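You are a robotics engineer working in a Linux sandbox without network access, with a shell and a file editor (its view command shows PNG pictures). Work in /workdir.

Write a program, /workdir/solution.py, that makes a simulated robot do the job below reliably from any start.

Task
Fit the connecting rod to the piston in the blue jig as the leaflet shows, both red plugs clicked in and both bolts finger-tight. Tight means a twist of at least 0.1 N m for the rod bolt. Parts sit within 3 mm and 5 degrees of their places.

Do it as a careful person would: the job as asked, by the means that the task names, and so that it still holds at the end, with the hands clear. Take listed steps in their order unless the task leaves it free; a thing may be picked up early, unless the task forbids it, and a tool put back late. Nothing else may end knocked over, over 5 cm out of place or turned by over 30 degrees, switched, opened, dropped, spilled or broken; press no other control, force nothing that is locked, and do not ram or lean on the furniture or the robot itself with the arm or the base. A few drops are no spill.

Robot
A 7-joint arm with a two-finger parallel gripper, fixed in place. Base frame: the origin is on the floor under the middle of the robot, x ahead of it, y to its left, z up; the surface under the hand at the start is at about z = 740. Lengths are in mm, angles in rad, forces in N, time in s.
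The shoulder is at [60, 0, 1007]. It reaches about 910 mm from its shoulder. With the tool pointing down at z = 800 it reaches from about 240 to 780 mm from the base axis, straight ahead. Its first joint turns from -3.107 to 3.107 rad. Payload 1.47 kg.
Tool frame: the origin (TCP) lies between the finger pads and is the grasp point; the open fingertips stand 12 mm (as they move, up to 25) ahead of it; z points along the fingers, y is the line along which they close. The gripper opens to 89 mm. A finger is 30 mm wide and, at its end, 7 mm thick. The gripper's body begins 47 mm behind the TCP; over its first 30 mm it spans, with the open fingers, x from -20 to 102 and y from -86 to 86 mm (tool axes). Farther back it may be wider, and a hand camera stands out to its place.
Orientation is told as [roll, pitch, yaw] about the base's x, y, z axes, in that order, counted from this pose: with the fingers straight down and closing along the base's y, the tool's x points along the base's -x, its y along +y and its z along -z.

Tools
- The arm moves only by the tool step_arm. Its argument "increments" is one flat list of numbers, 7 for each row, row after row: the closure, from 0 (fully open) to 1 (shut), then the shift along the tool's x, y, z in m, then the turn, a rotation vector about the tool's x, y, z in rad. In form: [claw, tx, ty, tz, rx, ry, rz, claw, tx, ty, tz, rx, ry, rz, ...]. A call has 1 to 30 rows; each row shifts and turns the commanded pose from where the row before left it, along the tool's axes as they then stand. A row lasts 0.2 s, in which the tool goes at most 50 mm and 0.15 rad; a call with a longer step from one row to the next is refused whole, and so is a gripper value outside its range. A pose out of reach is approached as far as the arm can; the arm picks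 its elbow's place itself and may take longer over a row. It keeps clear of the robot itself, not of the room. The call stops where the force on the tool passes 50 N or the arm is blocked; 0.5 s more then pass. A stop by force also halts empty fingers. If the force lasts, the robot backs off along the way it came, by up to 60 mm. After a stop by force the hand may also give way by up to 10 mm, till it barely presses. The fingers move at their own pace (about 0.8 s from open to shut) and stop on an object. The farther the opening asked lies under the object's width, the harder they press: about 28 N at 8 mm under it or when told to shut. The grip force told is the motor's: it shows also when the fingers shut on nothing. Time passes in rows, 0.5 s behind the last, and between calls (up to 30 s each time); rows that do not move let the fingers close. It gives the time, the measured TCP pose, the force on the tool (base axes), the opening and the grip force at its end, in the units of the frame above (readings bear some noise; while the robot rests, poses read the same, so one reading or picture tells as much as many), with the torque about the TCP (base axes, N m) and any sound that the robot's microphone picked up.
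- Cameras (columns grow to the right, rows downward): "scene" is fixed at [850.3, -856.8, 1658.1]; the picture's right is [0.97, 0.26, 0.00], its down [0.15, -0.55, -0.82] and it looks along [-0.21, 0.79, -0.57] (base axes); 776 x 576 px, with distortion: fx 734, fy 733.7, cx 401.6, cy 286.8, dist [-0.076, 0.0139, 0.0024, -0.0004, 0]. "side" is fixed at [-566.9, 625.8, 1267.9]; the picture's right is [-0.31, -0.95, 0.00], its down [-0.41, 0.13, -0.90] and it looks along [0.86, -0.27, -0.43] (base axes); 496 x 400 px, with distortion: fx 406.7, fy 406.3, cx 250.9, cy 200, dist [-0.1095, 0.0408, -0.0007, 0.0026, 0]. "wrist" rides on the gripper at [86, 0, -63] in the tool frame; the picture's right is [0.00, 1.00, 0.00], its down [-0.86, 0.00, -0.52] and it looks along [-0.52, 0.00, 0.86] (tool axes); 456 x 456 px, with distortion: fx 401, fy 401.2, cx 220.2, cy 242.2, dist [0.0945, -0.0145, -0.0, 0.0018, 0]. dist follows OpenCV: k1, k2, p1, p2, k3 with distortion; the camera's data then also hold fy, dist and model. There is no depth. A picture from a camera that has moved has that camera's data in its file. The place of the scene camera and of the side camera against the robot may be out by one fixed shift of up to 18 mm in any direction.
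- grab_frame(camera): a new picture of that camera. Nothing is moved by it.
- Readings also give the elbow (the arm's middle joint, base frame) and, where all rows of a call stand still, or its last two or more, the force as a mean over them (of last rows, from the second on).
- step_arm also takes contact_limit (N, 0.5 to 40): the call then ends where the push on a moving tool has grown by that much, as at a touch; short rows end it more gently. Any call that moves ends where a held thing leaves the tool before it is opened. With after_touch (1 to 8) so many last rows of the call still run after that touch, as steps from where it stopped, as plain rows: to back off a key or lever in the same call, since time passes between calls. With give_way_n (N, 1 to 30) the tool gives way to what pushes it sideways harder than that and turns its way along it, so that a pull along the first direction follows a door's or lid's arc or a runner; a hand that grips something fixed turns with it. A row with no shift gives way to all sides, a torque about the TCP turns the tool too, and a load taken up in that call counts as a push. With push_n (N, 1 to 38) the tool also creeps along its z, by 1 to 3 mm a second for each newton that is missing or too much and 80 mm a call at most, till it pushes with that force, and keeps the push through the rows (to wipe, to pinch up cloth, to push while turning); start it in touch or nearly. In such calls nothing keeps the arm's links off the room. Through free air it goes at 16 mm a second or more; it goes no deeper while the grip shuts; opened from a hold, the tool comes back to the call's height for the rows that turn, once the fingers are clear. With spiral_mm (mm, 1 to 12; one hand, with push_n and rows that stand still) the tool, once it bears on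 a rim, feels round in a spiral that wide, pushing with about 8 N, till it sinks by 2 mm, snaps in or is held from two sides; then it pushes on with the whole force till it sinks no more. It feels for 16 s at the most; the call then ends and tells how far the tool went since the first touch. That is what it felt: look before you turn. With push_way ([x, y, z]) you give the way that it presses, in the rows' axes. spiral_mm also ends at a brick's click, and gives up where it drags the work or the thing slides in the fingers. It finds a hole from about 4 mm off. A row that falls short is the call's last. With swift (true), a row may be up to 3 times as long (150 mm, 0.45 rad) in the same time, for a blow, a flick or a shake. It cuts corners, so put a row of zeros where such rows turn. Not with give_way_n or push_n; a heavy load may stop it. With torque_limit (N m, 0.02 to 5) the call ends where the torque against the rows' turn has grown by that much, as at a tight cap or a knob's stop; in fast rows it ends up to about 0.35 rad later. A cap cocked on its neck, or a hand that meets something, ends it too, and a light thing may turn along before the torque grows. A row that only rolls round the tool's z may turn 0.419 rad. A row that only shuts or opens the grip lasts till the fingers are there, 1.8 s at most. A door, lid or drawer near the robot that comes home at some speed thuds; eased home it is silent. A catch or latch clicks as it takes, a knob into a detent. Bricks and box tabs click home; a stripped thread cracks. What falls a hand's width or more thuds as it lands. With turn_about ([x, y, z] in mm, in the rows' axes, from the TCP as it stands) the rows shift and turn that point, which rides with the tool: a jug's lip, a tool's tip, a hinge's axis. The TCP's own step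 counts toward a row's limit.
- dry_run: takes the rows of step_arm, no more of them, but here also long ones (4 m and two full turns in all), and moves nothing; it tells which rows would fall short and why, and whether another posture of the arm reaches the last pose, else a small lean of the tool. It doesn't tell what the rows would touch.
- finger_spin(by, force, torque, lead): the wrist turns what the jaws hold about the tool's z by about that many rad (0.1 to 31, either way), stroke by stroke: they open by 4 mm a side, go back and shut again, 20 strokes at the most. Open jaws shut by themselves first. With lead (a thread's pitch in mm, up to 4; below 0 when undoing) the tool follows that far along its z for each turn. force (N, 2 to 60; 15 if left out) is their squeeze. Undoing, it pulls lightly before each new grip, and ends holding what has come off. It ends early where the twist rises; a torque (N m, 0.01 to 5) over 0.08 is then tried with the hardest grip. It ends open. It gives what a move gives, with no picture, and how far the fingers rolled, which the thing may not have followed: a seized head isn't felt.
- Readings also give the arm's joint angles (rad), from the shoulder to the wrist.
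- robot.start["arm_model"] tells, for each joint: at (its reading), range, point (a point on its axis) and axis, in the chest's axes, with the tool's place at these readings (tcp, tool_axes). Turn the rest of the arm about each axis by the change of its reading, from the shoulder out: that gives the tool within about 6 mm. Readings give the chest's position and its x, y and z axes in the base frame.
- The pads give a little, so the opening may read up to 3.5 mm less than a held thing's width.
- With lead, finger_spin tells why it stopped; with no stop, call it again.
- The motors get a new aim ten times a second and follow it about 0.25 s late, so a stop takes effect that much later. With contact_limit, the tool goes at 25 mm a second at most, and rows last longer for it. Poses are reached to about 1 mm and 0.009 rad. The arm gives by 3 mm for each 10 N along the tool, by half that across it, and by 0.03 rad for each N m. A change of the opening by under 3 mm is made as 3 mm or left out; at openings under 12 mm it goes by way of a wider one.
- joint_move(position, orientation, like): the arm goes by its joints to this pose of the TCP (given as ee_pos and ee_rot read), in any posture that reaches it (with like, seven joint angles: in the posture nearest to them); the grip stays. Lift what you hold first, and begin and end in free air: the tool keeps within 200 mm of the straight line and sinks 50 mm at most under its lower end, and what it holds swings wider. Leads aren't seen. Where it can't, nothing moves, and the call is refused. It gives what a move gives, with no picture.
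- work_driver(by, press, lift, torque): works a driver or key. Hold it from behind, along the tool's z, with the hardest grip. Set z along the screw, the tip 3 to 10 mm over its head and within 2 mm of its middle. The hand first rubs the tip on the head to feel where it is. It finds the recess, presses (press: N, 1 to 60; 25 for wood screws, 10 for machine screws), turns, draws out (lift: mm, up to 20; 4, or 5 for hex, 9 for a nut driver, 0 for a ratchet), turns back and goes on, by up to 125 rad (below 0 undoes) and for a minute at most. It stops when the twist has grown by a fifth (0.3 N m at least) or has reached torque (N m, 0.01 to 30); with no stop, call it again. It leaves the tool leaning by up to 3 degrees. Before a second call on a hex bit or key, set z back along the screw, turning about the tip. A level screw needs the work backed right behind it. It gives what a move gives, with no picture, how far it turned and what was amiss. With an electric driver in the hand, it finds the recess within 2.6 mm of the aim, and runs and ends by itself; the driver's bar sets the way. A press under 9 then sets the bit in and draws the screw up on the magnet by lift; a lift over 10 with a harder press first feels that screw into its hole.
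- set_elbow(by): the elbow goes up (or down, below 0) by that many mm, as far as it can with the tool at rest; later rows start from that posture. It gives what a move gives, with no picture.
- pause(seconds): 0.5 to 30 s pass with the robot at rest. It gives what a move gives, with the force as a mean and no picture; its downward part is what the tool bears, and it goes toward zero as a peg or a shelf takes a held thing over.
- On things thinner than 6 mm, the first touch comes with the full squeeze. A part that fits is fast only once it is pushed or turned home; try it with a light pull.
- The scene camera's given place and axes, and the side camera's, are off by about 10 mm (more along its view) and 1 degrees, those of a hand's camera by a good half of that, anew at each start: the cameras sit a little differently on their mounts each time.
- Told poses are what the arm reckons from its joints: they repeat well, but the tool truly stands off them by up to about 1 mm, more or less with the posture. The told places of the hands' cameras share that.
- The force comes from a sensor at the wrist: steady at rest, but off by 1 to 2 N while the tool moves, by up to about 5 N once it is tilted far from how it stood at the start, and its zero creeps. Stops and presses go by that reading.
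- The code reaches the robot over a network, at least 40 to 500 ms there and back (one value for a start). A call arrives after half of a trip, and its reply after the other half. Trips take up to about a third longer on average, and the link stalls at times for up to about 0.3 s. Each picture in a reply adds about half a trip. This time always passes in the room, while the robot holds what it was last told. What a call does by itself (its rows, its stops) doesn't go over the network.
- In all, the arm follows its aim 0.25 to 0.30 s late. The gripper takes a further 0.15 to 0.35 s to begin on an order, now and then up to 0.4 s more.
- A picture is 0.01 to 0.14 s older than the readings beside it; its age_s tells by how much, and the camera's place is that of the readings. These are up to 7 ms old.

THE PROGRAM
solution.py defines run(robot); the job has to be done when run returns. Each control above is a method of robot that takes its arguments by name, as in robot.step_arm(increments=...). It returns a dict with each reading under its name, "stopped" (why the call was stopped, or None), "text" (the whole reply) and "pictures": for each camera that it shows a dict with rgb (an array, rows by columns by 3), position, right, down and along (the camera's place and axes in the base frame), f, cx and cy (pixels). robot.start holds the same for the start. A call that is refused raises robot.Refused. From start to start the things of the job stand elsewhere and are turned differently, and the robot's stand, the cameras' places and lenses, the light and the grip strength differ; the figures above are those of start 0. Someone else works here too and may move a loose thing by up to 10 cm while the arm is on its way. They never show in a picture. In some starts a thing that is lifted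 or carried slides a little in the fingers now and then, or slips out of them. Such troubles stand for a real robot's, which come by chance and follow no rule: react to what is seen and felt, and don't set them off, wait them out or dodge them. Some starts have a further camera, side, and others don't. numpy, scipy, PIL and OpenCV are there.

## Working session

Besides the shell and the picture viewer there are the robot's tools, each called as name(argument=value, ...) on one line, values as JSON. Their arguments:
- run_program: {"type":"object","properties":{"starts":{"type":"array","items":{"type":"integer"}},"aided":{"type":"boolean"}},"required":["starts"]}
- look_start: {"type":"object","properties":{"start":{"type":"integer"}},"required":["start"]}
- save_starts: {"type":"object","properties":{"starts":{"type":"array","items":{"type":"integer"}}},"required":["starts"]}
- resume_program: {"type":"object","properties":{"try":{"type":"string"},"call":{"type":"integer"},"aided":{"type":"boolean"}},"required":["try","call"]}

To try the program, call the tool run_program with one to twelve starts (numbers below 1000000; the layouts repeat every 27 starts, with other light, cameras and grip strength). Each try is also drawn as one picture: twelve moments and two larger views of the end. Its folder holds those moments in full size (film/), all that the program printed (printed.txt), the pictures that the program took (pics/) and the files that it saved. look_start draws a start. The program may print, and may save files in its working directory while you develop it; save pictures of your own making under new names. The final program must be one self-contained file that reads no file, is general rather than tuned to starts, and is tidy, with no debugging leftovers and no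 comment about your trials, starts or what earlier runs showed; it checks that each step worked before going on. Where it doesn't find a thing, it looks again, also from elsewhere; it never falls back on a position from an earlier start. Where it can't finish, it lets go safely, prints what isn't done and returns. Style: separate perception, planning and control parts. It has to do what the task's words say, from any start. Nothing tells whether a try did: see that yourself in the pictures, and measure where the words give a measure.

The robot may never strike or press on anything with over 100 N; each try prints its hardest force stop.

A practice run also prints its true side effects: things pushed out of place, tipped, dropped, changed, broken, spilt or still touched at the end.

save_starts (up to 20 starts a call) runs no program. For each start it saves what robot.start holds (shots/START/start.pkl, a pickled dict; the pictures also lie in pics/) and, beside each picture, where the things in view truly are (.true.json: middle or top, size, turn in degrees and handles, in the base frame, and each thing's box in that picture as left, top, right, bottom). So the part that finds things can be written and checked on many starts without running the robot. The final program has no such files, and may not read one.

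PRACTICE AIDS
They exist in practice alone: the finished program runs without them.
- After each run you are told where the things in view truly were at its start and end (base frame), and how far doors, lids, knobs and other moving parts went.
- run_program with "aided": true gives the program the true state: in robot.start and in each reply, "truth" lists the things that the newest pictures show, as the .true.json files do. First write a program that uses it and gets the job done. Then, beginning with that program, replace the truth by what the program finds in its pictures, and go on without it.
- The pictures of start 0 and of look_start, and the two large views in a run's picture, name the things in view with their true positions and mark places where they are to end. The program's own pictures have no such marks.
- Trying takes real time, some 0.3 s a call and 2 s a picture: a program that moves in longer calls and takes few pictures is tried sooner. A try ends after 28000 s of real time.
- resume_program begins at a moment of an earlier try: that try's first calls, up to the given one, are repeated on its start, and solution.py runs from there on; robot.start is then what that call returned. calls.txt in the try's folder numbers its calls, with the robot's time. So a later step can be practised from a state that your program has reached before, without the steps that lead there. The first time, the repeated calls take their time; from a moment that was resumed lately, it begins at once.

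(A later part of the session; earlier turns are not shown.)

```bash
cd /workdir; cat src/q1_arm.py src/q4_job.py
```

```text
# ======================================================================================
# Control
# ======================================================================================

class Setback(Exception):
    """A step did not go as planned."""


class Arm:
    """Moves the robot. `aim` is the pose that it was last told to take, `T` the one it measures."""

    FULLY_OPEN = 88.8

    def __init__(self, robot):
        self.robot, self.kinematics, self.clicks = robot, Kinematics(robot.start), 0
        self._note(robot.start)
        self.aim, self.asked = self.T, self.opening

    def _note(self, reply):
        self.T = pose(reply["ee_pos"], Rotation.from_euler("xyz", reply["ee_rot"]).as_matrix() @ TOOL_DOWN)
        self.q = np.array(reply["joint angles"])
        self.force = np.array(reply.get("mean force", reply["contact_force"]))
        self.opening, self.stopped = reply["opening"], reply.get("stopped")
        sounds = [line for line in reply.get("text", "").splitlines() if line.startswith("heard")]
        self.clicks += any("snap" in sound or "click" in sound for sound in sounds)

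    def _step(self, rows, **options):
        closure = float(np.clip(1 - self.asked / self.FULLY_OPEN, 0, 1))
        try:
            self._note(self.robot.step_arm(increments=[float(v) for row in rows for v in (closure, *row)], **options))
        except self.robot.Refused as refusal:
            raise Setback(f"a move was refused ({refusal})")

    @staticmethod
    def _row(start, end):
        D = inv(start) @ end
        return np.concatenate([D[:3, 3] / 1000, rotvec(D[:3, :3])])

    def rest(self, rows=3):
        self._step([np.zeros(6)] * rows)

    def set_jaws(self, opening):
        self.asked = opening
        self.rest(1)

    def slide(self, goal, step, touch):
        """Goes straight to the goal, by step mm a row, or till the force has grown by touch; tells if it got there."""
        start = self.aim
        distance, angle = gap(start, goal)
        count = max(1, math.ceil(distance / step), math.ceil(angle / (0.008 * step)))
        path = [between(start, goal, i / count) for i in range(count + 1)]
        rows = [self._row(a, b) for a, b in zip(path, path[1:])]
        for first in range(0, count, 30):
            self._step(rows[first:first + 30], contact_limit=touch)
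            if self.stopped:
                share = np.dot(self.T[:3, 3] - start[:3, 3], goal[:3, 3] - start[:3, 3]) / max(distance, 1e-6) ** 2
                on_line = "measured one" not in self.stopped and distance > 200 * angle
                self.aim = between(start, goal, share) if on_line else self.T
                return False
        self.aim = goal
        return True

    def shift(self, by, step, touch):
        return self.slide(shifted(self.aim, by), step, touch)

    def true_up(self):
        """Takes out what the tool, at rest in free air, stands off its aim."""
        distance, angle = gap(self.T, self.aim)
        if (distance > 0.8 or angle > 0.012) and distance < 8 and angle < 0.1:
            self._step([self._row(self.T, self.aim), np.zeros(6), np.zeros(6)])

    def feel_in(self, way, force, spiral):
        """Presses along the way, and feels round in a spiral for the hole."""
        self._step([np.zeros(6)] * 5, push_n=force, spiral_mm=spiral, push_way=(way @ self.aim[:3, :3]).tolist())
        self.aim = self.T

    def screw(self, angle, torque):
        """Turns what is between the jaws, stroke by stroke; tells whether the twist rose to the torque."""
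        self._note(self.robot.finger_spin(by=angle, force=15, lead=math.copysign(0.05, angle), torque=torque))
        self.aim, self.asked = self.T, self.opening
        return "torque asked for" in (self.stopped or "")

    def swing(self, goal, posture, stride=1.0):
        """Goes by the joints to the posture, in legs short enough to keep to the checked way."""
        start = self.q
        count = max(1, math.ceil(np.max(np.abs(posture - start) * [1, 1, 1, 1, 1, 1, 0.6]) / stride))
        for i in range(1, count + 1):
            q = start + (posture - start) * i / count
            T = goal if i == count else self.kinematics.forward(q)[0][0]
            angles = Rotation.from_matrix(T[:3, :3] @ TOOL_DOWN).as_euler("xyz")
            try:
                self._note(self.robot.joint_move(position=T[:3, 3].tolist(), orientation=angles.tolist(),
                                                 like=q.tolist()))
            except self.robot.Refused as refusal:
                if stride < 0.3:
                    raise Setback(f"the arm found no way ({refusal})")
                return self.swing(goal, posture, stride / 2)
            self.aim = self.T if self.stopped else T
            if self.stopped:
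                raise Setback(f"the arm was stopped on its way ({self.stopped})")

    def travel(self, bodies, goal, posture, load=None):
        """Goes to the goal by a way that keeps clear of the bodies."""
        router = Router(Space(self.kinematics, bodies), round(self.opening, 0), load)
        legs = router.route(self.q, self.aim, posture, goal)
        if legs is None:
            raise Setback("there is no free way for the arm")
        for T, q, straight in legs:
            if not straight:
                self.swing(T, q)
            elif not self.slide(T, 5.0, 12):
                raise Setback(f"the arm was stopped on its way ({self.stopped})")

    def picture(self, mount):
        self.rest(2)
        view = View(self.robot.grab_frame(camera="wrist")["pictures"]["wrist"], self.T, self.opening)
        view.T = view.told @ mount
        return view


class Job:
    """Works through the leaflet: brings each part to its seat, makes it fast, and checks it."""

    TRIES = 7
    TIGHT = 0.15

    def __init__(self, arm, lookout):
        self.arm, self.lookout, self.scene, self.handler = arm, lookout, lookout.scene, Handler(arm, lookout)
        self.to_do = assembly(self.scene.jig)

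    def work(self):
        for name, seat in list(self.to_do.items()):
            for attempt in range(self.TRIES):
                try:
                    self.handler.recover()
                    self.fit(name, seat, 0.5 * attempt)
                    break
                except Setback as setback:
                    print(f"{name}: {setback}")
            else:
                return
            del self.to_do[name]

    def fit(self, name, seat, boldness):
        if name not in self.scene.fitted:
            self.handler.fetch(seat, boldness)
            visit = self.insert(seat)
            self.scene.fitted[name] = Part(seat.kind, seat.short(visit.gap if seat.kind is PIN else 0))
            self.handler.leave(visit)
        if seat.kind is PIN:
            self.push_home(name, seat, boldness)
        elif seat.kind is BOLT:
            self.check(name, seat, 9)
            self.tighten(name, seat, boldness)
            self.check(name, seat)
        elif name == "lower shell":
            self.level(name, seat, boldness)
        elif seat.kind is not PLUG:
            self.check(name, seat, slant=rad(12 if seat.kind is SLEEVE else 7))

    def insert(self, seat):
        """Brings the load into its seat, lining it up anew where it does not go in; gives the visit."""
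        arm, handler = self.arm, self.handler
        for _ in range(3):
            visit = handler.line_up(seat)
            if (self.click_in if seat.kind is PLUG else self.put_in)(visit, seat):
                return visit
            if not handler.holds_load():
                raise Setback("it slipped out")
            arm.shift(-seat.way * ((arm.aim[:3, 3] - visit.loaded[:3, 3]) @ seat.way), 3, 25)
        raise Setback("it does not go in")

    def put_in(self, visit, seat):
        """Lowers or slides the load in, feeling for the hole if it lands on the rim; tells whether it went in."""
        arm, handler = self.arm, self.handler
        heavy = seat.kind in (ROD, PIN)
        beyond = 0 if seat.kind in (PIN, BOLT) else visit.gap + 3
        if handler.advance(visit, seat.way, beyond, 8 if heavy else 4) > 1.8 and handler.holds_load():
            arm.feel_in(seat.way, 8 if heavy else 5, 3)
            if handler.holds_load():
                handler.sight_load(self.lookout.picture())
        if not handler.holds_load():
            return False
        part = handler.load.part_at(arm.T)
        short = (apply(seat.T, part.mesh.middle) - part.middle) @ seat.way
        aside, angle = seat.kind.misfit(part.T, seat.short(short))
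        return short < visit.gap + 2.2 and aside < 3 and angle < rad(8)

    def click_in(self, visit, seat):
        """Presses a plug in, ever harder; tells whether it clicked."""
        arm, handler, clicks = self.arm, self.handler, self.arm.clicks
        handler.advance(visit, seat.way, 6, 8)
        for force in (12, 22, 36):
            if arm.clicks == clicks and handler.holds_load():
                arm.feel_in(seat.way, force, 2.5)
        if arm.clicks > clicks:
            arm.rest(2)
            arm.shift(arm.force / 6, 1.5, 20)
        return arm.clicks > clicks

    def reach_for(self, name, seat, holds, boldness):
        """Brings the empty hand to where it goes in to work on a fitted part with one of the holds."""
        holds.cost = holds.cost + boldness * DICE.random(len(holds))
        visit = visit_with(self.handler.space(self.scene.fitted[name]), seat, holds, AS_IT_IS)
        if visit is None:
            raise Setback("the hand cannot get at it")
        self.handler.approach(visit.loaded, visit.loaded_q, visit.width)
        self.handler.aim_by_sight(visit, self.lookout.picture())
        return visit

    def push_home(self, name, seat, boldness):
        """Pushes the pin to the piston's middle with the fingertips."""
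        pin = self.scene.fitted[name]
        run = gap(pin.T, seat.T)[0] + 12
        visit = self.reach_for(name, Seat(PIN, seat.T, seat.way, [run], [(3, 0, 0)]), pin_pushes(), boldness)
        short = self.handler.advance(visit, seat.way, 2.5, 20) + visit.gap
        pin.T = seat.short(max(short, 0))
        self.arm.shift(-seat.way * 16, 3, 20)
        if short > 2.8:
            raise Setback(f"it sticks {short:.0f} mm short of its place")

    def level(self, name, seat, boldness):
        """Presses both ends of the lower shell flush with the rod's split face, unless they are so already."""
        for force in (10, 18, 28):
            if self.check(name, seat, 5, rad(30)) < rad(1.3):
                break
            visit = self.reach_for(name, Seat(SHELL, seat.T, -Z, [25], [(2, 0, 0)]), shell_presses(), boldness)
            self.handler.advance(visit, -Z, 12, force)
            self.arm.slide(visit.loaded, 4, 30)
        else:
            self.check(name, seat, slant=rad(4.5))

    def tighten(self, name, seat, boldness):
        """Screws a bolt in with the fingers till it is tight."""
        arm, holds = self.arm, bolt_turns(self.handler.space(), seat)
        visit = self.reach_for(name, Seat(BOLT, seat.T, -Z, [35], [(0, 0, 0)]), holds, boldness)
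        if self.handler.advance(visit, -Z, 0, 5) > 2:
            arm.slide(visit.loaded, 4, 10)
            raise Setback("the fingers do not get round its head")
        tight = any(arm.screw(12, self.TIGHT) for _ in range(4))
        arm.set_jaws(visit.width)
        arm.shift(Z * 35, 4, 10)
        if not tight:
            raise Setback("it does not get tight")

    def check(self, name, seat, slack=2.6, slant=rad(7)):
        """Looks whether a part sits in its seat, and tells by what angle it is off; if not, it counts as loose again."""
        scene, part, views = self.scene, self.scene.fitted[name], []
        for slants in ((40, 60), (20, 50)):
            views += self.lookout.close_look(part, 2, slants)
            found = seated(seat, views, scene.bodies(part))
            distance, angle = seat.kind.misfit(found.T, seat.T)
            if found.share > 0.22 and distance < slack and angle < slant:
                part.T = found.T if distance > 2.6 else seat.T
                return angle
        del scene.fitted[name]
        if found.share > 0.3:
            scene.loose.append(found)
            raise Setback(f"it sits {distance:.1f} mm and {math.degrees(angle):.0f} degrees off")
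        self.lookout.search(seat.kind, part.middle)
        raise Setback("it is not in its place")

    def withdraw(self):
        """Empties the hand and draws the arm back from the bench."""
        self.handler.recover()
        self.handler.go_aloft()


def run(robot):
    arm = Arm(robot)
    lookout = Lookout(arm)
    for attempt in range(3):
        try:
            lookout.survey(use_fixed_cameras=attempt == 0)
            break
        except Setback as setback:
            print(f"survey: {setback}")
    if lookout.scene is None:
        print("Not done: nothing was fitted, as the jig was not found.")
        return
    job = Job(arm, lookout)
    job.work()
    try:
        job.withdraw()
    except Setback as setback:
        print(f"withdrawing: {setback}")
    print(f"Not done: {', '.join(job.to_do)}." if job.to_do else "All parts are fitted.")
```

```bash
cd /workdir; cat src/q2_lookout.py src/q3_handler.py
```

```text
class Lookout:
    """Takes the wrist camera to where it is needed, and keeps the scene up to date."""

    def __init__(self, arm):
        self.arm, self.mount, self.scene = arm, np.eye(4), None
        self.camera = View(arm.robot.start["pictures"]["wrist"], arm.T, arm.opening)

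    def picture(self):
        self.camera = self.arm.picture(self.mount)
        return self.camera

    def tour(self, obstacles, points, screens, targets, distances, want, most, slants=(0, 20, 40)):
        """Pictures, aimed at the targets from the distances, that show each of the points from `want` sides."""
        space, camera, views = Space(self.arm.kinematics, obstacles), copy.copy(self.camera), []
        camera.opening = self.arm.opening
        options = viewpoints(space, camera, targets, distances, slants)
        for T, q in plan_looks(space, camera, self.arm.q, options, points, screens, np.mean(distances[:2]), want, most):
            with contextlib.suppress(Setback):
                self.arm.travel(obstacles, T, q)
                views.append(self.picture())
        return views

    def close_look(self, body, count=2, slants=(20, 40)):
        scene = self.scene
        points = apply(body.T, thinned(body.mesh.points, body.mesh.radius))
        distances = np.array([170, 230, 310]) + max(body.mesh.radius - 35, 0)
        return self.tour(scene.obstacles(), points, scene.bodies(body), [body.middle], distances, count, count, slants)

    def _look_round_for_jig(self):
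        kinematics = self.arm.kinematics
        for face in sorted(span(-1.5, 1.5, 0.5), key=lambda face: abs(face - self.arm.q[0])):
            q = np.array([face, -0.3, 0, 1.7, 0, np.pi - 1.4, 0])
            self.arm.travel([], kinematics.forward(q)[0][0], q)
            jig = rough_jig([self.picture()])
            if jig is not None:
                return jig
        raise Setback("the blue jig is nowhere to be seen")

    def _look_over_bench(self, jig, obstacles, screens):
        return self.tour(obstacles, apply(jig, grid(span(-460, 600, 40), span(-160, 140, 50), [10])), screens,
                         apply(jig, grid(span(-400, 500, 100), (0, 70), [0])), (330, 400), 3.5, 16)

    def survey(self, use_fixed_cameras):
        """Finds the jig, the true place of the wrist camera, and all that stands on the bench."""
        pictures = self.arm.robot.start["pictures"]
        jig = rough_jig([View(picture) for picture in pictures.values()]) if use_fixed_cameras else None
        jig = self._look_round_for_jig() if jig is None else jig
        corners, middle = thinned(JIG.points, 50), np.array([0, 0, 70])
        views = self.tour([Body(UNSEEN, jig)], apply(jig, corners), [], [apply(jig, middle)], (300, 380), 4, 4)
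        jig = rough_jig(views)
        if jig is None:
            raise Setback("the blue jig is not where it seemed to be")
        self.mount, jig = calibrated(self.mount, jig, views, (24, 16, 8, 4, 2, 2))
        views += self._look_over_bench(jig, [Body(UNSEEN, jig)], [Body(JIG, jig)])
        self.mount, jig = calibrated(self.mount, jig, views, (4, 2, 2))
        scene = Scene(jig)
        scene.chart_fixtures(views)
        close = self.tour([*scene.obstacles(), Body(LOW_THINGS, jig)], apply(jig, corners), scene.bodies(scene.jig_body),
                          apply(jig, grid([0], [0], (60, 165))), (150, 200), 4, 5, (20, 40, 60))
        self.mount, jig = calibrated(self.mount, jig, views + close, (4, 2, 2))
        self.scene = Scene(jig)
        self.scene.chart_fixtures(views + close)
        self._follow_up(self.scene.review(views + close))

    def _follow_up(self, doubts, kind=None):
        """Looks closely at unexplained spots, as long as parts (of the kind) are lacking."""
        for spot in doubts[:4]:
            if self.scene.lacking()[kind] if kind else self.scene.lacking():
                self.scene.review(self.close_look(Part(PIN, pose(spot + 12 * Z)), 3))

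    def search(self, kind, around=None):
        """Looks for parts of a kind: near a place, or else all over the bench."""
        scene = self.scene
        obstacles = [*scene.obstacles(), Body(LOW_THINGS, scene.jig)]
        if around is None:
            views = self._look_over_bench(scene.jig, obstacles, scene.bodies())
            scene.chart_fixtures(views)
        else:
            middle = apply(inv(scene.jig), around) * [1, 1, 0] + 10 * Z
            points = middle + grid(span(-120, 120, 30), span(-120, 120, 30), [0])
            points = points[in_box(points, [*BENCH[0], 0], [*BENCH[1], 20]) & (np.linalg.norm(points - middle, axis=1) < 125)]
            targets = apply(scene.jig, middle + grid((-50, 0, 50), (-50, 0, 50), [0]))
            views = self.tour(obstacles, apply(scene.jig, points), scene.bodies(), targets, (280, 350), 3.5, 6)
        self._follow_up(scene.review(views), kind)

    def locate(self, seat):
        """A loose part for the seat, freshly measured, and the views of it."""
        scene, searched = self.scene, False
        for _ in range(6):
            if scene.candidates(seat):
                part = scene.candidates(seat)[0]
                views = self.close_look(part)
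                if not views or scene.confirm(part, views):
                    return part, views
                self.search(seat.kind, part.middle)
            elif not searched:
                self.search(seat.kind)
                searched = True
        raise Setback(f"no {seat.kind.name} is to be seen")


class Load:
    """A part in the hand: `hold` is the tool's pose in the part's frame, `origin` the visit that picked it up."""

    def __init__(self, kind, hold, opening, origin):
        self.kind, self.hold, self.opening, self.origin = kind, hold, opening, origin

    @property
    def balls(self):
        return load_of(self.kind, self.hold)

    def part_at(self, tool):
        return Part(self.kind, tool @ inv(self.hold))


class Handler:
    """Picks parts up, carries them and sets them down."""

    def __init__(self, arm, lookout):
        self.arm, self.lookout, self.scene, self.load = arm, lookout, lookout.scene, None

    def space(self, *without):
        return Space(self.arm.kinematics, self.scene.obstacles(*without))

    def go_aloft(self):
        """Draws the arm back, high over the bench."""
        q = np.array([heading(self.scene.jig[:3, 3]), -0.3, 0, 1.9, 0, np.pi - 1.6, 0])
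        self.arm.travel(self.scene.obstacles(), self.arm.kinematics.forward(q)[0][0], q)

    def approach(self, goal, posture, opening):
        """Brings the empty hand to the goal, with the jaws at the opening."""
        arm = self.arm
        if abs(opening - arm.opening) > 1:
            if min(self.space().margins(arm.q[None], round(jaws, 0))[0]
                   for jaws in np.linspace(arm.opening, opening, 5)[1:]) < 3:
                self.go_aloft()
            arm.set_jaws(opening)
        arm.travel(self.scene.obstacles(), goal, posture)

    def pick(self, part, views, visit):
        arm, scene, kind, others = self.arm, self.scene, part.kind, self.scene.bodies(part)
        self.approach(visit.empty, visit.empty_q, visit.opening)
        views = [*views, self.lookout.picture()]
        seen = best_fit(kind, [part.T], views[-1:], others, spread([1, 1, 1, 0.02, 0.02, 0.02]), (4, 2))
        if seen.share < 0.2 and seen.length > 15:
            raise Setback(f"the {kind.name} is no longer there")
        arm.true_up()
        if not arm.slide(visit.tool, 3, 5) and gap(arm.T, visit.tool)[0] > 2.5:
            arm.slide(visit.empty, 4, 12)
            raise Setback(f"the hand met something on its way to the {kind.name}")
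        views += [self.lookout.picture()] * 2
        freedom = spread([1, 1, 0.2, 3e-4, 3e-4, 0.03] if part.lying else [1, 1, 1, 0.01, 0.01, 0.01])
        seen = best_fit(kind, [part.T], views, others, freedom, (4, 2))
        hold = clamped(kind, inv(arm.T) @ seen.T @ inv(part.T) @ visit.tool @ inv(visit.hold), visit.hold)
        arm.set_jaws(0)
        if not min(visit.width - 5, 3) < arm.opening < visit.width + 2.2:
            self.leave(visit)
            raise Setback(f"the jaws did not close on the {kind.name} as they should")
        scene.loose.remove(part)
        self.load = Load(kind, hold, arm.opening, visit)
        if not arm.shift(visit.loaded[:3, 3] - visit.tool[:3, 3], 4, 14) or not self.holds_load():
            raise Setback(f"the {kind.name} did not come up")

    def holds_load(self):
        return self.load is not None and self.arm.opening > 0.5 * self.load.opening

    def visit_with_load(self, seat, alike=None):
        seat = copy.copy(seat)
        seat.steepest += rad(8)
        return visit_with(self.space(), seat, Holds(self.load.hold, self.load.origin.width), alike)

    def carry(self, visit):
        """Brings the load to where it goes in at the visit."""
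        load = self.load
        if visit is None:
            raise Setback(f"the {load.kind.name} cannot be brought to its place as it is held")
        load.hold = visit.hold
        if np.all(np.less(gap(self.arm.aim, visit.loaded), (8, 0.12))):
            self.arm.slide(visit.loaded, 3, 12)
        else:
            self.arm.travel(self.scene.obstacles(), visit.loaded, visit.loaded_q, load.balls)
        if not self.holds_load():
            raise Setback(f"the {load.kind.name} slipped out")
        return visit

    def sight_load(self, view):
        """Corrects the hold by what the view shows of the load; tells whether it had slid markedly."""
        load, others = self.load, self.scene.bodies()
        expected = load.part_at(view.tool)
        seen = between_pads(expected, view, others)
        if seen.share < 0.3:
            wider = between_pads(expected, view, others, True)
            seen = wider if wider.share > seen.share + 0.1 else seen
        if seen.share < 0.2:
            return False
        ray, off = unit(expected.middle - view.position), seen.middle - expected.middle
        across = off - ray * (off @ ray)
        slid = np.linalg.norm(across) > 1.2 or abs(off @ ray) > 2.2 or load.kind.misfit(seen.T, expected.T)[1] > rad(2.5)
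        load.hold = inv(seen.T if slid else shifted(expected.T, across)) @ view.tool
        return slid

    def aim_by_sight(self, visit, view):
        """Moves the visit by as much as the view shows the jig to be off, and trues the hand up for it."""
        scene = self.scene
        marks = [scene.jig_body, scene.piston, *(part for part in scene.fitted.values() if part.kind in (ROD, CAP))]
        visit.shift(common_shift(marks, view, scene.bodies() + ([self.load.part_at(view.tool)] if self.load else [])))
        self.arm.true_up()

    def line_up(self, seat):
        """Carries the load to its seat, and gives the visit as corrected by sight."""
        visit = self.carry(self.visit_with_load(seat))
        view = self.lookout.picture()
        if self.sight_load(view):
            anew = self.visit_with_load(seat, AS_IT_IS) or self.visit_with_load(seat)
            if anew or gap(self.load.hold, visit.hold)[1] > rad(5):
                visit, view = self.carry(anew), self.lookout.picture()
        visit.shift(apply(visit.tool @ inv(visit.hold), seat.kind.mesh.middle) - self.load.part_at(visit.tool).middle)
        self.aim_by_sight(visit, view)
        return visit

    def advance(self, visit, way, beyond, touch):
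        """Goes in at the visit till a touch, at most so far beyond it; tells how far short of it the tool stays."""
        if self.short_of(visit, way) < 16 or self.arm.slide(shifted(visit.tool, -way * 14), 2.5, touch):
            self.arm.slide(shifted(visit.tool, way * beyond), 1.2, touch)
        return self.short_of(visit, way)

    def short_of(self, visit, way):
        return (visit.tool[:3, 3] - self.arm.T[:3, 3]) @ way

    def leave(self, visit):
        self.load = None
        self.arm.set_jaws(visit.opening)
        self.arm.shift(visit.empty[:3, 3] - visit.tool[:3, 3], 4, 10)

    def set_down(self, visit):
        """Lowers the load onto what is under it and lets it go, as a loose part."""
        if self.advance(visit, -Z, 5, 4) > 13:
            self.arm.slide(visit.loaded, 4, 12)
            raise Setback(f"something is in the way of the {self.load.kind.name}")
        part = self.load.part_at(self.arm.T)
        part.share = 1.0
        self.scene.loose.append(part)
        self.leave(visit)

    def shove(self, part):
        """Pushes a part out of a tight place with a fingertip; tells whether there was a way to."""
        plan = plan_shove(self.space(part), part)
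        if plan is None:
            return False
        start, posture, opening, by = plan
        self.approach(start, posture, opening)
        self.arm.true_up()
        self.arm.shift(by, 2, 10)
        went = (self.arm.T[:3, 3] - start[:3, 3]) @ unit(by)
        part.T = shifted(part.T, unit(by) * max(went - 3, 0))
        self.arm.shift(-unit(by) * np.clip(went, 0, 8), 2, 15)
        return True

    def fetch(self, seat, boldness):
        """Takes a part in such a way that it can go to the seat, by way of the bench if need be."""
        for _ in range(5):
            part, views = self.lookout.locate(seat)
            transfer = Transfer(self.space(part), self.scene.jig, part, seat, boldness)
            if not transfer.has_way_in:
                raise Setback("the hand cannot get at its place")
            plan = transfer.by_grips()
            if plan is None and boldness % 1 and self.shove(part):
                continue
            plan = plan or transfer.anyhow()
            if plan is None and self.shove(part):
                continue
            if plan is None:
                raise Setback(f"there is no way to take the {part.kind.name}")
            visit, goal = plan
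            self.pick(part, views, visit)
            if goal is seat:
                return
            self.set_down(self.carry(self.visit_with_load(goal)))
        raise Setback(f"no good hold on the {seat.kind.name} was found")

    def recover(self):
        """Ends with an empty hand: puts a load back where it came from, or looks for one that was lost."""
        arm, load = self.arm, self.load
        if load is None:
            return
        arm.rest(4)
        if self.holds_load():
            if gap(arm.aim, load.origin.tool)[0] > gap(load.origin.loaded, load.origin.tool)[0] + 3:
                arm.travel(self.scene.obstacles(), load.origin.loaded, load.origin.loaded_q, load.balls)
            self.set_down(load.origin)
        else:
            self.load = None
            lost = load.part_at(load.origin.tool if load.kind is ROD else arm.T)
            if load.kind is ROD:
                self.scene.loose.append(lost)
            else:
                self.lookout.search(load.kind, lost.middle)
```

```bash
cd /workdir; cat src/p2_room.py src/p3_route.py src/p4_grasp.py
```

```text
class Balls:
    """A cluster of balls that stands for a piece of the robot, or for what it carries."""

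    def __init__(self, *sets):
        self.centres = np.concatenate([centres for _, centres in sets])
        self.radii = np.concatenate([np.full(len(centres), float(radius)) for radius, centres in sets])
        self.middle = (self.centres.min(0) + self.centres.max(0)) / 2
        self.bound = np.max(np.linalg.norm(self.centres - self.middle, axis=1) + self.radii)

    def clearance(self, poses, bodies, cap):
        """Least distance, up to cap, of the cluster from the bodies at each of the poses."""
        least = np.full(len(poses), float(cap))
        middles = poses[:, :3, :3] @ self.middle + poses[:, :3, 3]
        for body in bodies:
            reach = self.bound + cap
            near = np.flatnonzero(body.mesh.distance(apply(inv(body.T), middles), reach + 1) < reach)
            for index in np.array_split(near, 1 + len(near) // 2000) if len(near) else ():
                local = inv(body.T) @ poses[index]
                points = self.centres @ local[:, :3, :3].transpose(0, 2, 1) + local[:, None, :3, 3]
                found = body.mesh.distance(points, self.radii.max() + cap) - self.radii
                least[index] = np.minimum(least[index], found.min(1))
        return least


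def both_sides(points):
    return np.concatenate([points, points * [1, -1, 1]])


@functools.lru_cache(None)
def blades(opening):
    """The thin ends of the fingers, which have to go close to things."""
    half, tip = opening / 2, fingertip(opening)
    points = grid(span(-15.4, 15.4, 3.85), (half, half + 3.7, half + 7.4), tip - span(0, 16, 4))
    skin = (np.abs(points[:, 0]) > 15) | (np.abs(points[:, 1] - half - 3.7) > 1) | (points[:, 2] > tip - 1)
    return Balls((0, both_sides(points[skin])),
                 (6, both_sides(grid((-10.5, -3.5, 3.5, 10.5), [half + 6.5], tip - span(22, 43, 7)))))


@functools.lru_cache(None)
def bulk(opening):
    """The rest of the hand: knuckles, body, camera and wrist."""
    half, tip = opening / 2, fingertip(opening)
    link = math.asin((half - 9) / 55) + rad(24.4)
    knuckle = np.array([0, 29.5 + 55.5 * math.sin(link), -93 + 55.5 * math.cos(link)])
    links = np.concatenate([np.linspace(end, knuckle, 5) for end in ([0, 35, -91], [0, half + 22, tip - 61])])
    return [Balls((10, both_sides(links)), (10, both_sides(grid((-6, 6), [half + 11], [tip - 50])))),
            Balls((13, grid((-9, 9), span(-38, 38, 19), [-59])), (28, grid([0], (-24, 0, 24), [-90])),
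                  (37, grid([0], (-12, 12), [-125])), (14, grid([-43], (-6, 6), (-90, -108)))),
            Balls((20, grid([90], (-10, 0, 10), [-82])), (12, np.linspace([45, 0, -121], [75, 0, -98], 3))),
            Balls((44, grid([0], [0], span(-215, -165, 25))), (55, grid([0], [0], [-245])))]


def load_of(kind, hold):
    """A part that is held with the tool at `hold` in its own frame."""
    return Balls((0, apply(inv(hold), kind.skin)))


class Space:
    """Tells how clear of a set of bodies the robot stays."""

    def __init__(self, kinematics, bodies):
        self.kinematics = kinematics
        self.bodies = [*bodies, Body(PEDESTAL, np.eye(4))]

    def of_bulk(self, poses, opening, cap):
        least = np.full(len(poses), float(cap))
        for balls in bulk(opening):
            index = np.flatnonzero(least > 0)
            found = balls.clearance(poses[index], [*self.bodies, Body(TRUNK, np.eye(4))], cap)
            least[index] = np.minimum(least[index], found)
        return least

    def of_blades(self, poses, opening, cap):
        return blades(opening).clearance(poses, self.bodies, cap)

    def of_arm(self, q, cap):
        _, joints, _ = self.kinematics.forward(q)
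        elbow, wrist, neck = joints[:, 3], joints[:, 5], joints[:, 6]
        shares = np.linspace(0, 1, 6)[:, None, None]
        centres = np.concatenate([elbow + shares * (wrist - elbow), [(wrist + neck) / 2]])
        radii = np.array([105, 95, 85, 75, 70, 70, 65])[:, None]
        found = [body.mesh.distance(apply(inv(body.T), centres), 105 + cap) - radii for body in self.bodies]
        found.append(TRUNK.distance(centres[3:], 105 + cap) - 40)
        return np.minimum(np.concatenate(found).min(0), cap)

    def margins(self, q, opening, load=None, poses=None, cap=15):
        """Least clearance of the whole robot and its load in each of the postures."""
        poses = self.kinematics.forward(q)[0] if poses is None else poses
        found = [self.of_bulk(poses, opening, cap + 2) - 2, self.of_blades(poses, opening, cap), self.of_arm(q, cap)]
        if load is not None:
            found.append(load.clearance(poses, self.bodies, cap))
        return np.min(found, axis=0)

    def postures(self, goals):
        """The easiest free posture for each tool pose, and its cost, which is infinite without one."""
        best, costs = np.zeros((len(goals), 7)), np.full(len(goals), np.inf)
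        index = np.flatnonzero(self.kinematics.in_reach(goals))
        for swing, bend in ((0, 1.4), (0, -0.7), (0.7, 1.0), (-0.7, 1.0)):
            if not len(index):
                break
            q, reached = self.kinematics.solve(goals[index], swing, bend)
            room = self.of_arm(q, 25)
            cost = np.where(reached & (room > 3), self.kinematics.strain(q) + 0.003 * (25 - room) ** 2, np.inf)
            better = cost < costs[index]
            best[index[better]], costs[index[better]] = q[better], cost[better]
            index = index[(costs[index] > 0.5) & (q[:, 3] > 0.9)]
        return best, costs

    def line(self, q, start, end, opening, load=None, least=0.5):
        """The posture at the end of a straight move from posture q, or None if it is not free."""
        count = 2 + int(np.dot(gap(start, end), (1, 150)) / 6)
        poses = np.array([between(start, end, s) for s in np.linspace(0, 1, count)])
        path, reached = self.kinematics.refine(poses, np.tile(q, (count, 1)))
        if not reached.all() or not self.kinematics.within_limits(path[1:]).all():
            return None
        if np.abs(np.diff(path, axis=0)).max() > 0.15:
            return None
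        margins = self.margins(path, opening, load, poses, cap=5)
        return path[-1] if margins.min() > min(least, margins[0] - 0.3, max(margins[-1] - 0.3, 0.5)) else None


class Router:
    """Finds ways between postures: by straight moves out of a tight place, by the joints through free air."""

    AIR = 11.0
    EFFORT = np.array([1.0, 1.0, 0.6, 0.8, 0.5, 0.6, 0.25])

    def __init__(self, space, opening, load):
        self.space, self.opening, self.load = space, opening, load
        self.kinematics = space.kinematics

    def exits(self, q, T):
        """Ways into free air of one straight move each. A way is a list of poses with their postures."""
        home = heading(self.kinematics.shoulder - T[:3, 3])
        slanting = [unit(level(home + rad(aside)) + rise * Z)
                    for rise in (1.0, 3.0, 0.2) for aside in (0, 45, -45, 90, -90, 135, -135)]
        found = []
        for way in (Z, -T[:3, 2], *slanting):
            if len(found) >= 6:
                break
            here, posture = T, q
            for length in (40, 100, 180, 270):
                there = shifted(T, way * length)
                here, posture = there, self.space.line(posture, here, there, self.opening, self.load, 2.5)
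                if posture is None:
                    break
                if self.space.margins(posture[None], self.opening, self.load)[0] > self.AIR:
                    found.append([(there, posture)])
        return found

    def crooked_exits(self, q, T):
        """Ways into free air of several straight moves, found by growing a tree of short moves at random."""
        poses, postures, parents = T[None], q[None], np.array([0])
        room = self.space.margins(postures, self.opening, self.load, poses)
        floor, shares, count = min(room[0] - 0.3, 0.5), np.arange(1, 7) / 6, 80
        for _ in range(45):
            heights = poses[:, 2, 3] - BENCH_HEIGHT
            if np.any((room > self.AIR) & (heights > 290)):
                break
            marks = (poses[:, :3] @ [[0, 90], [0, 0], [0, -90], [1, 1]]).reshape(-1, 6) // 30
            _, cell, crowd = np.unique(marks, axis=0, return_inverse=True, return_counts=True)
            odds = np.exp(room / 6 + np.minimum(heights, 300) / 35) / crowd[cell.ravel()] ** 1.5
            origins = DICE.choice(len(poses), count, p=odds / odds.sum())
            shifts = 36 * unit(DICE.normal(size=(count, 3)) + 0.4 * Z)
            turns = DICE.normal(size=(count, 3)) * DICE.uniform(0, 0.12, (count, 1))
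            tried = np.repeat(poses[origins], len(shares), axis=0)
            tried[:, :3, 3] += (shifts[:, None] * shares[:, None]).reshape(-1, 3)
            tried[:, :3, :3] = turn((turns[:, None] * shares[:, None]).reshape(-1, 3)) @ tried[:, :3, :3]
            before = np.repeat(postures[origins], len(shares), axis=0)
            reached, valid = self.kinematics.refine(tried, before, 10)
            margins = self.space.margins(reached, self.opening, self.load, tried)
            valid &= self.kinematics.within_limits(reached) & (np.abs(reached - before).max(1) < 0.5)
            valid &= margins > np.repeat(np.clip(room[origins] - 0.7, floor, 3), len(shares))
            lengths = np.cumprod(valid.reshape(count, -1), axis=1).sum(1)
            ends = (np.arange(count) * len(shares) + lengths - 1)[lengths > 0]
            poses, postures, room, parents = (np.concatenate(pair) for pair in (
                (poses, tried[ends]), (postures, reached[ends]), (room, margins[ends]), (parents, origins[lengths > 0])))
        found = []
        for end in [i for i in np.argsort(-poses[:, 2, 3]) if room[i] > self.AIR][:2]:
            chain = [end]
            while chain[0]:
                chain.insert(0, parents[chain[0]])
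            way = self._straightened([(poses[i], postures[i]) for i in chain])
            found += [way[:n] for n in range(1, len(way) + 1)
                      if self.space.margins(way[n - 1][1][None], self.opening, self.load)[0] > self.AIR]
        return found

    def _straightened(self, chain):
        """The chain's links after the first, without those that a straight move can skip."""
        way, at = [], 0
        while at < len(chain) - 1:
            here, q = chain[at]
            at = next((i for i in range(min(at + 8, len(chain) - 1), at + 1, -1)
                       if self.space.line(q, here, chain[i][0], self.opening, self.load, 3) is not None), at + 1)
            way.append(chain[at])
        return way

    def is_free(self, a, b):
        path = np.linspace(a, b, 2 + int(np.sum(np.abs(b - a) * self.EFFORT) / 0.02))
        return all(self.space.margins(q, self.opening, self.load).min() > self.AIR - 1 for q in (path[::9], path))

    def hubs(self, a, b, aside):
        """Drawn-in postures in free air, with the tool down or with the wrist as in a or b."""
        faces = np.linspace(a[0] + 0.7 * a[2], b[0] + 0.7 * b[2], 3)
        found = []
        for (lean, elbow), by in itertools.product(((-0.48, 1.8), (-0.3, 1.95), (-0.1, 1.65)), aside):
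            found += [[face + by, lean, 0, elbow, 0, np.pi - lean - elbow, (a[6] + b[6]) / 2] for face in faces]
            found += [[face + by, lean, 0, elbow, *end[4:]] for face, end in zip(faces[::2], (a, b))]
        found = np.array(found)
        found = found[(self.space.margins(found, self.opening, self.load) > self.AIR) & (np.abs(found[:, 0]) < 2.6)]
        return list(zip(self.kinematics.forward(found)[0], found))

    def route(self, start, start_pose, goal, goal_pose):
        """Legs (tool pose, posture, whether straight) from start to goal, or None."""
        if self.is_free(start, goal):
            return [(goal_pose, goal, False)]
        ends = [(start_pose, start), (goal_pose, goal)]
        outs, ins = self.exits(start, start_pose), self.exits(goal, goal_pose)
        legs = self._search(ends, outs, ins, self.hubs(start, goal, [0]))
        return legs or self._search(ends, outs + self.crooked_exits(start, start_pose),
                                    ins + self.crooked_exits(goal, goal_pose), self.hubs(start, goal, [0, -0.9, 0.9]))

    def _search(self, ends, outs, ins, hubs):
        nodes = [*ends, *(way[-1] for way in outs + ins), *hubs]
        q = np.array([posture for _, posture in nodes])
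        cost = np.abs(q[:, None] - q) @ self.EFFORT + 0.4
        for end in (0, 1):
            if self.space.margins(q[end][None], self.opening, self.load)[0] < self.AIR - 1:
                cost[end] = cost[:, end] = np.inf
        known = {(0, 2 + i): [(*link, True) for link in way] for i, way in enumerate(outs)}
        known.update({(2 + len(outs) + i, 1): [(*link, True) for link in [*way[-2::-1], ends[1]]]
                      for i, way in enumerate(ins)})
        for (i, j), legs in known.items():
            cost[i, j] = np.abs(q[i] - q[j]) @ self.EFFORT + 0.4 * len(legs)
        cost[0, 1] = np.inf
        while True:
            lengths, before = csgraph.dijkstra(cost, indices=0, return_predecessors=True)
            if not np.isfinite(lengths[1]):
                return None
            path = [1]
            while path[0] != 0:
                path.insert(0, before[path[0]])
            for i, j in zip(path, path[1:]):
                if (i, j) not in known and not self.is_free(q[i], q[j]):
                    cost[i, j] = np.inf
                    break
                known.setdefault((i, j), [(*nodes[j], False)])
            else:
                return [leg for edge in zip(path, path[1:]) for leg in known[edge]]


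AS_IT_IS = np.eye(4)[None]


class Holds:
    """Poses of the tool in a part's frame, with the jaws' width and a cost for each.

    The holds of a family differ only in how far the jaws stand to one side.
    """

    def __init__(self, T, width, cost=0.0, family=0):
        self.T = np.asarray(T, float).reshape(-1, 4, 4)
        self.width, self.cost, self.family = (np.broadcast_to(v, len(self.T)) for v in (width, cost, family))

    def __len__(self):
        return len(self.T)

    def __getitem__(self, index):
        return Holds(self.T[index], self.width[index], self.cost[index], self.family[index])

    def best_of_each_family(self, costs):
        order = np.argsort(costs)
        order = order[np.isfinite(costs[order])]
        return order[np.unique(self.family[order], return_index=True)[1]]


@functools.lru_cache(None)
def holds_of(kind):
    """All the holds that the grips of a kind of part allow."""
    found = []
    families = [(grip, tilt, side) for grip in kind.grips for tilt in grip.tilts for side in (1, -1)]
    for family, (grip, tilt, side) in enumerate(families):
        R = frame_from(turn(grip.across * tilt) @ grip.toward, side * grip.across)
        slide, depth = grid(grip.slides, grip.depths).T[:, :, None]
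        slide = slide * side
        sideways, _, ahead = ((grip.contacts - grip.anchor) @ R).T
        inside = np.minimum(np.minimum(14.5 - np.abs(sideways - slide), depth - 1 - ahead), 34 + ahead - depth)
        cover = np.clip(inside / 2, 0, 1)
        share = cover.sum(1) / grip.need
        off_middle = np.abs((cover * (sideways - slide)).sum(1)) / np.maximum(cover.sum(1), 1e-6)
        off_anchor = np.abs((cover * sideways).sum(1)) / np.maximum(cover.sum(1), 1e-6)
        cost = grip.cost + 2.5 * np.maximum(1 - share, 0) + 0.02 * off_middle + grip.centring * off_anchor
        poses = np.array([pose(grip.anchor + R @ [s, 0, d - fingertip(grip.width)], R)
                          for s, d in zip(slide[:, 0], depth[:, 0])])
        loose = np.all([blades(grip.width + 1.8).clearance(poses @ pose(grip.margin * by), [Body(kind.mesh, np.eye(4))], 1) > 0.1
                        for by in ((X, -X, Z) if grip.margin else [Z])], axis=0)
        found += [(poses[i], grip.width, cost[i], 10 * family + i % len(grip.depths))
                  for i in np.flatnonzero(loose & (share > 0.4))]
    return Holds(*map(np.array, zip(*found)))


class Seat:
    """Where a part is to go, or lies: its pose, the way it goes in, and the lengths that this run may have.

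    Each option is a gap short of the pose at which the jaws may let go, how much wider
    than the part they then stand, and a cost.
    """

    def __init__(self, kind, T, way=-Z, runs=(45, 14), options=((0, 13, 0), (0, 7, 0.6), (0, 4, 1.2)), steepest=rad(66)):
        self.kind, self.T, self.way, self.runs = kind, T, way, runs
        self.options, self.steepest = options, steepest

    def short(self, gap):
        return shifted(self.T, -self.way * gap)


class Visit:
    """How the hand comes to a seat and leaves it.

    `tool` is its pose at the seat, `loaded` the pose clear of the seat with the part,
    `empty` that without it; each has its posture.
    """

    def __init__(self, hold, width, opening, gap, tool, loaded, empty):
        self.hold, self.width, self.opening, self.gap = hold, width, opening, gap
        (self.tool, self.q), (self.loaded, self.loaded_q), (self.empty, self.empty_q) = tool, loaded, empty

    def shift(self, by):
        self.tool, self.loaded, self.empty = (shifted(T, by) for T in (self.tool, self.loaded, self.empty))


class Station:
    """What each of the holds costs at a seat, in each of the part's like poses."""

    def __init__(self, space, seat, holds, alike=None):
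        self.space, self.seat, self.holds = space, seat, holds
        self.alike = seat.kind.alike if alike is None else alike
        poses = (seat.T @ self.alike @ holds.T[:, None]).reshape(-1, 4, 4)
        widths = np.repeat(holds.width, len(self.alike))
        tilt = np.arccos(np.clip(-poses[:, 2, 2], -1, 1))
        cost, self.option = np.full(len(poses), np.inf), np.zeros(len(poses), int)
        possible = (tilt < seat.steepest) & space.kinematics.in_reach(poses)
        for width in np.unique(widths):
            for number, (gap, spread, extra) in enumerate(seat.options):
                index = np.flatnonzero(possible & (widths == width) & (cost > extra + 0.3))
                found = extra + self._crowding(poses[index], gap, float(width), float(min(width + spread, 88)))
                better = found < cost[index]
                cost[index[better]], self.option[index[better]] = found[better], number
        poses[:, :3, 3] -= np.array(seat.options)[self.option, :1] * seat.way
        index = np.flatnonzero(np.isfinite(cost))
        self.q = np.zeros((len(poses), 7))
        self.q[index], strain = space.postures(poses[index])
        cost[index] += strain
        if seat.runs[0] > 100:
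            ends = poses[index]
            ends[:, :3, 3] -= seat.runs[0] * seat.way
            q, reached = space.kinematics.refine(ends, self.q[index])
            cost[index] += 1.5 * (~reached | ~space.kinematics.within_limits(q) | (space.of_arm(q, 5) < 3))
        cost += 0.6 * tilt + 0.35 * tilt ** 2 + 0.6 * np.abs(poses[:, 2, 1])
        self.poses, self.cost = poses, cost.reshape(len(holds), len(self.alike))

    def _crowding(self, poses, gap, width, opening):
        cost, blade, body, runs = np.zeros(len(poses)), self.space.of_blades, self.space.of_bulk, self.seat.runs
        for clearance, back, jaws, least, ample, weight in (
                (blade, gap, opening, 0.6, 2.5, 0.25), (body, gap, opening, 2.4, 10, 0.07), (blade, gap, width, 0.6, 2.5, 0.2),
                (body, max(runs[-1], gap), width, 2.4, 8, 0.05), (body, runs[0], width, -np.inf, 5, 0.2)):
            index = np.flatnonzero(np.isfinite(cost))
            there = poses[index]
            there[:, :3, 3] -= back * self.seat.way
            found = clearance(there, jaws, ample)
            cost[index] += np.where(found > least, weight * (ample - found), np.inf)
        return cost

    @property
    def least(self):
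        return self.cost.min(1)

    def visit(self, h):
        """The cheapest visit with hold h; None if its way in or out is barred, and then it is struck off."""
        variant = int(np.argmin(self.cost[h]))
        i = h * len(self.alike) + variant
        seat, tool, q, width = self.seat, self.poses[i], self.q[i], float(self.holds.width[h])
        gap, spread, _ = seat.options[self.option[i]]
        opening = min(width + spread, 88)

        def first_free(space, jaws, shifts):
            ends = ((shifted(tool, by), space.line(q, tool, shifted(tool, by), jaws, least=1.5)) for by in shifts)
            return next((end for end in ends if end[1] is not None), None)

        loaded = first_free(self.space, width, [-seat.way * max(run - gap, 5) for run in seat.runs])
        beside = Space(self.space.kinematics, [*self.space.bodies, Body(seat.kind.mesh, seat.short(gap))])
        empty = loaded and first_free(beside if spread else self.space, opening,
                                      [way * length for length in (45, 22, 9) for way in (-tool[:3, 2], -seat.way, Z)])
        if empty:
            return Visit(self.alike[variant] @ self.holds.T[h], width, opening, gap, (tool, q), loaded, empty)
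        self.cost[h, variant] = np.inf
        return None


def cheapest(stations, extra):
    """The least cost of one hold at all the stations, and its visit to each; or infinity and None."""
    for _ in range(120):
        total = extra + sum(station.least for station in stations)
        if not np.isfinite(total).any():
            break
        h = int(np.argmin(total))
        visits = [station.visit(h) for station in stations]
        if all(visits):
            return total[h], visits
    return np.inf, None


def visit_with(space, seat, holds, alike=None):
    """The cheapest visit to the seat with any of the holds, or None."""
    _, visits = cheapest([Station(space, seat, holds, alike)], holds.cost)
    return visits and visits[0]
```

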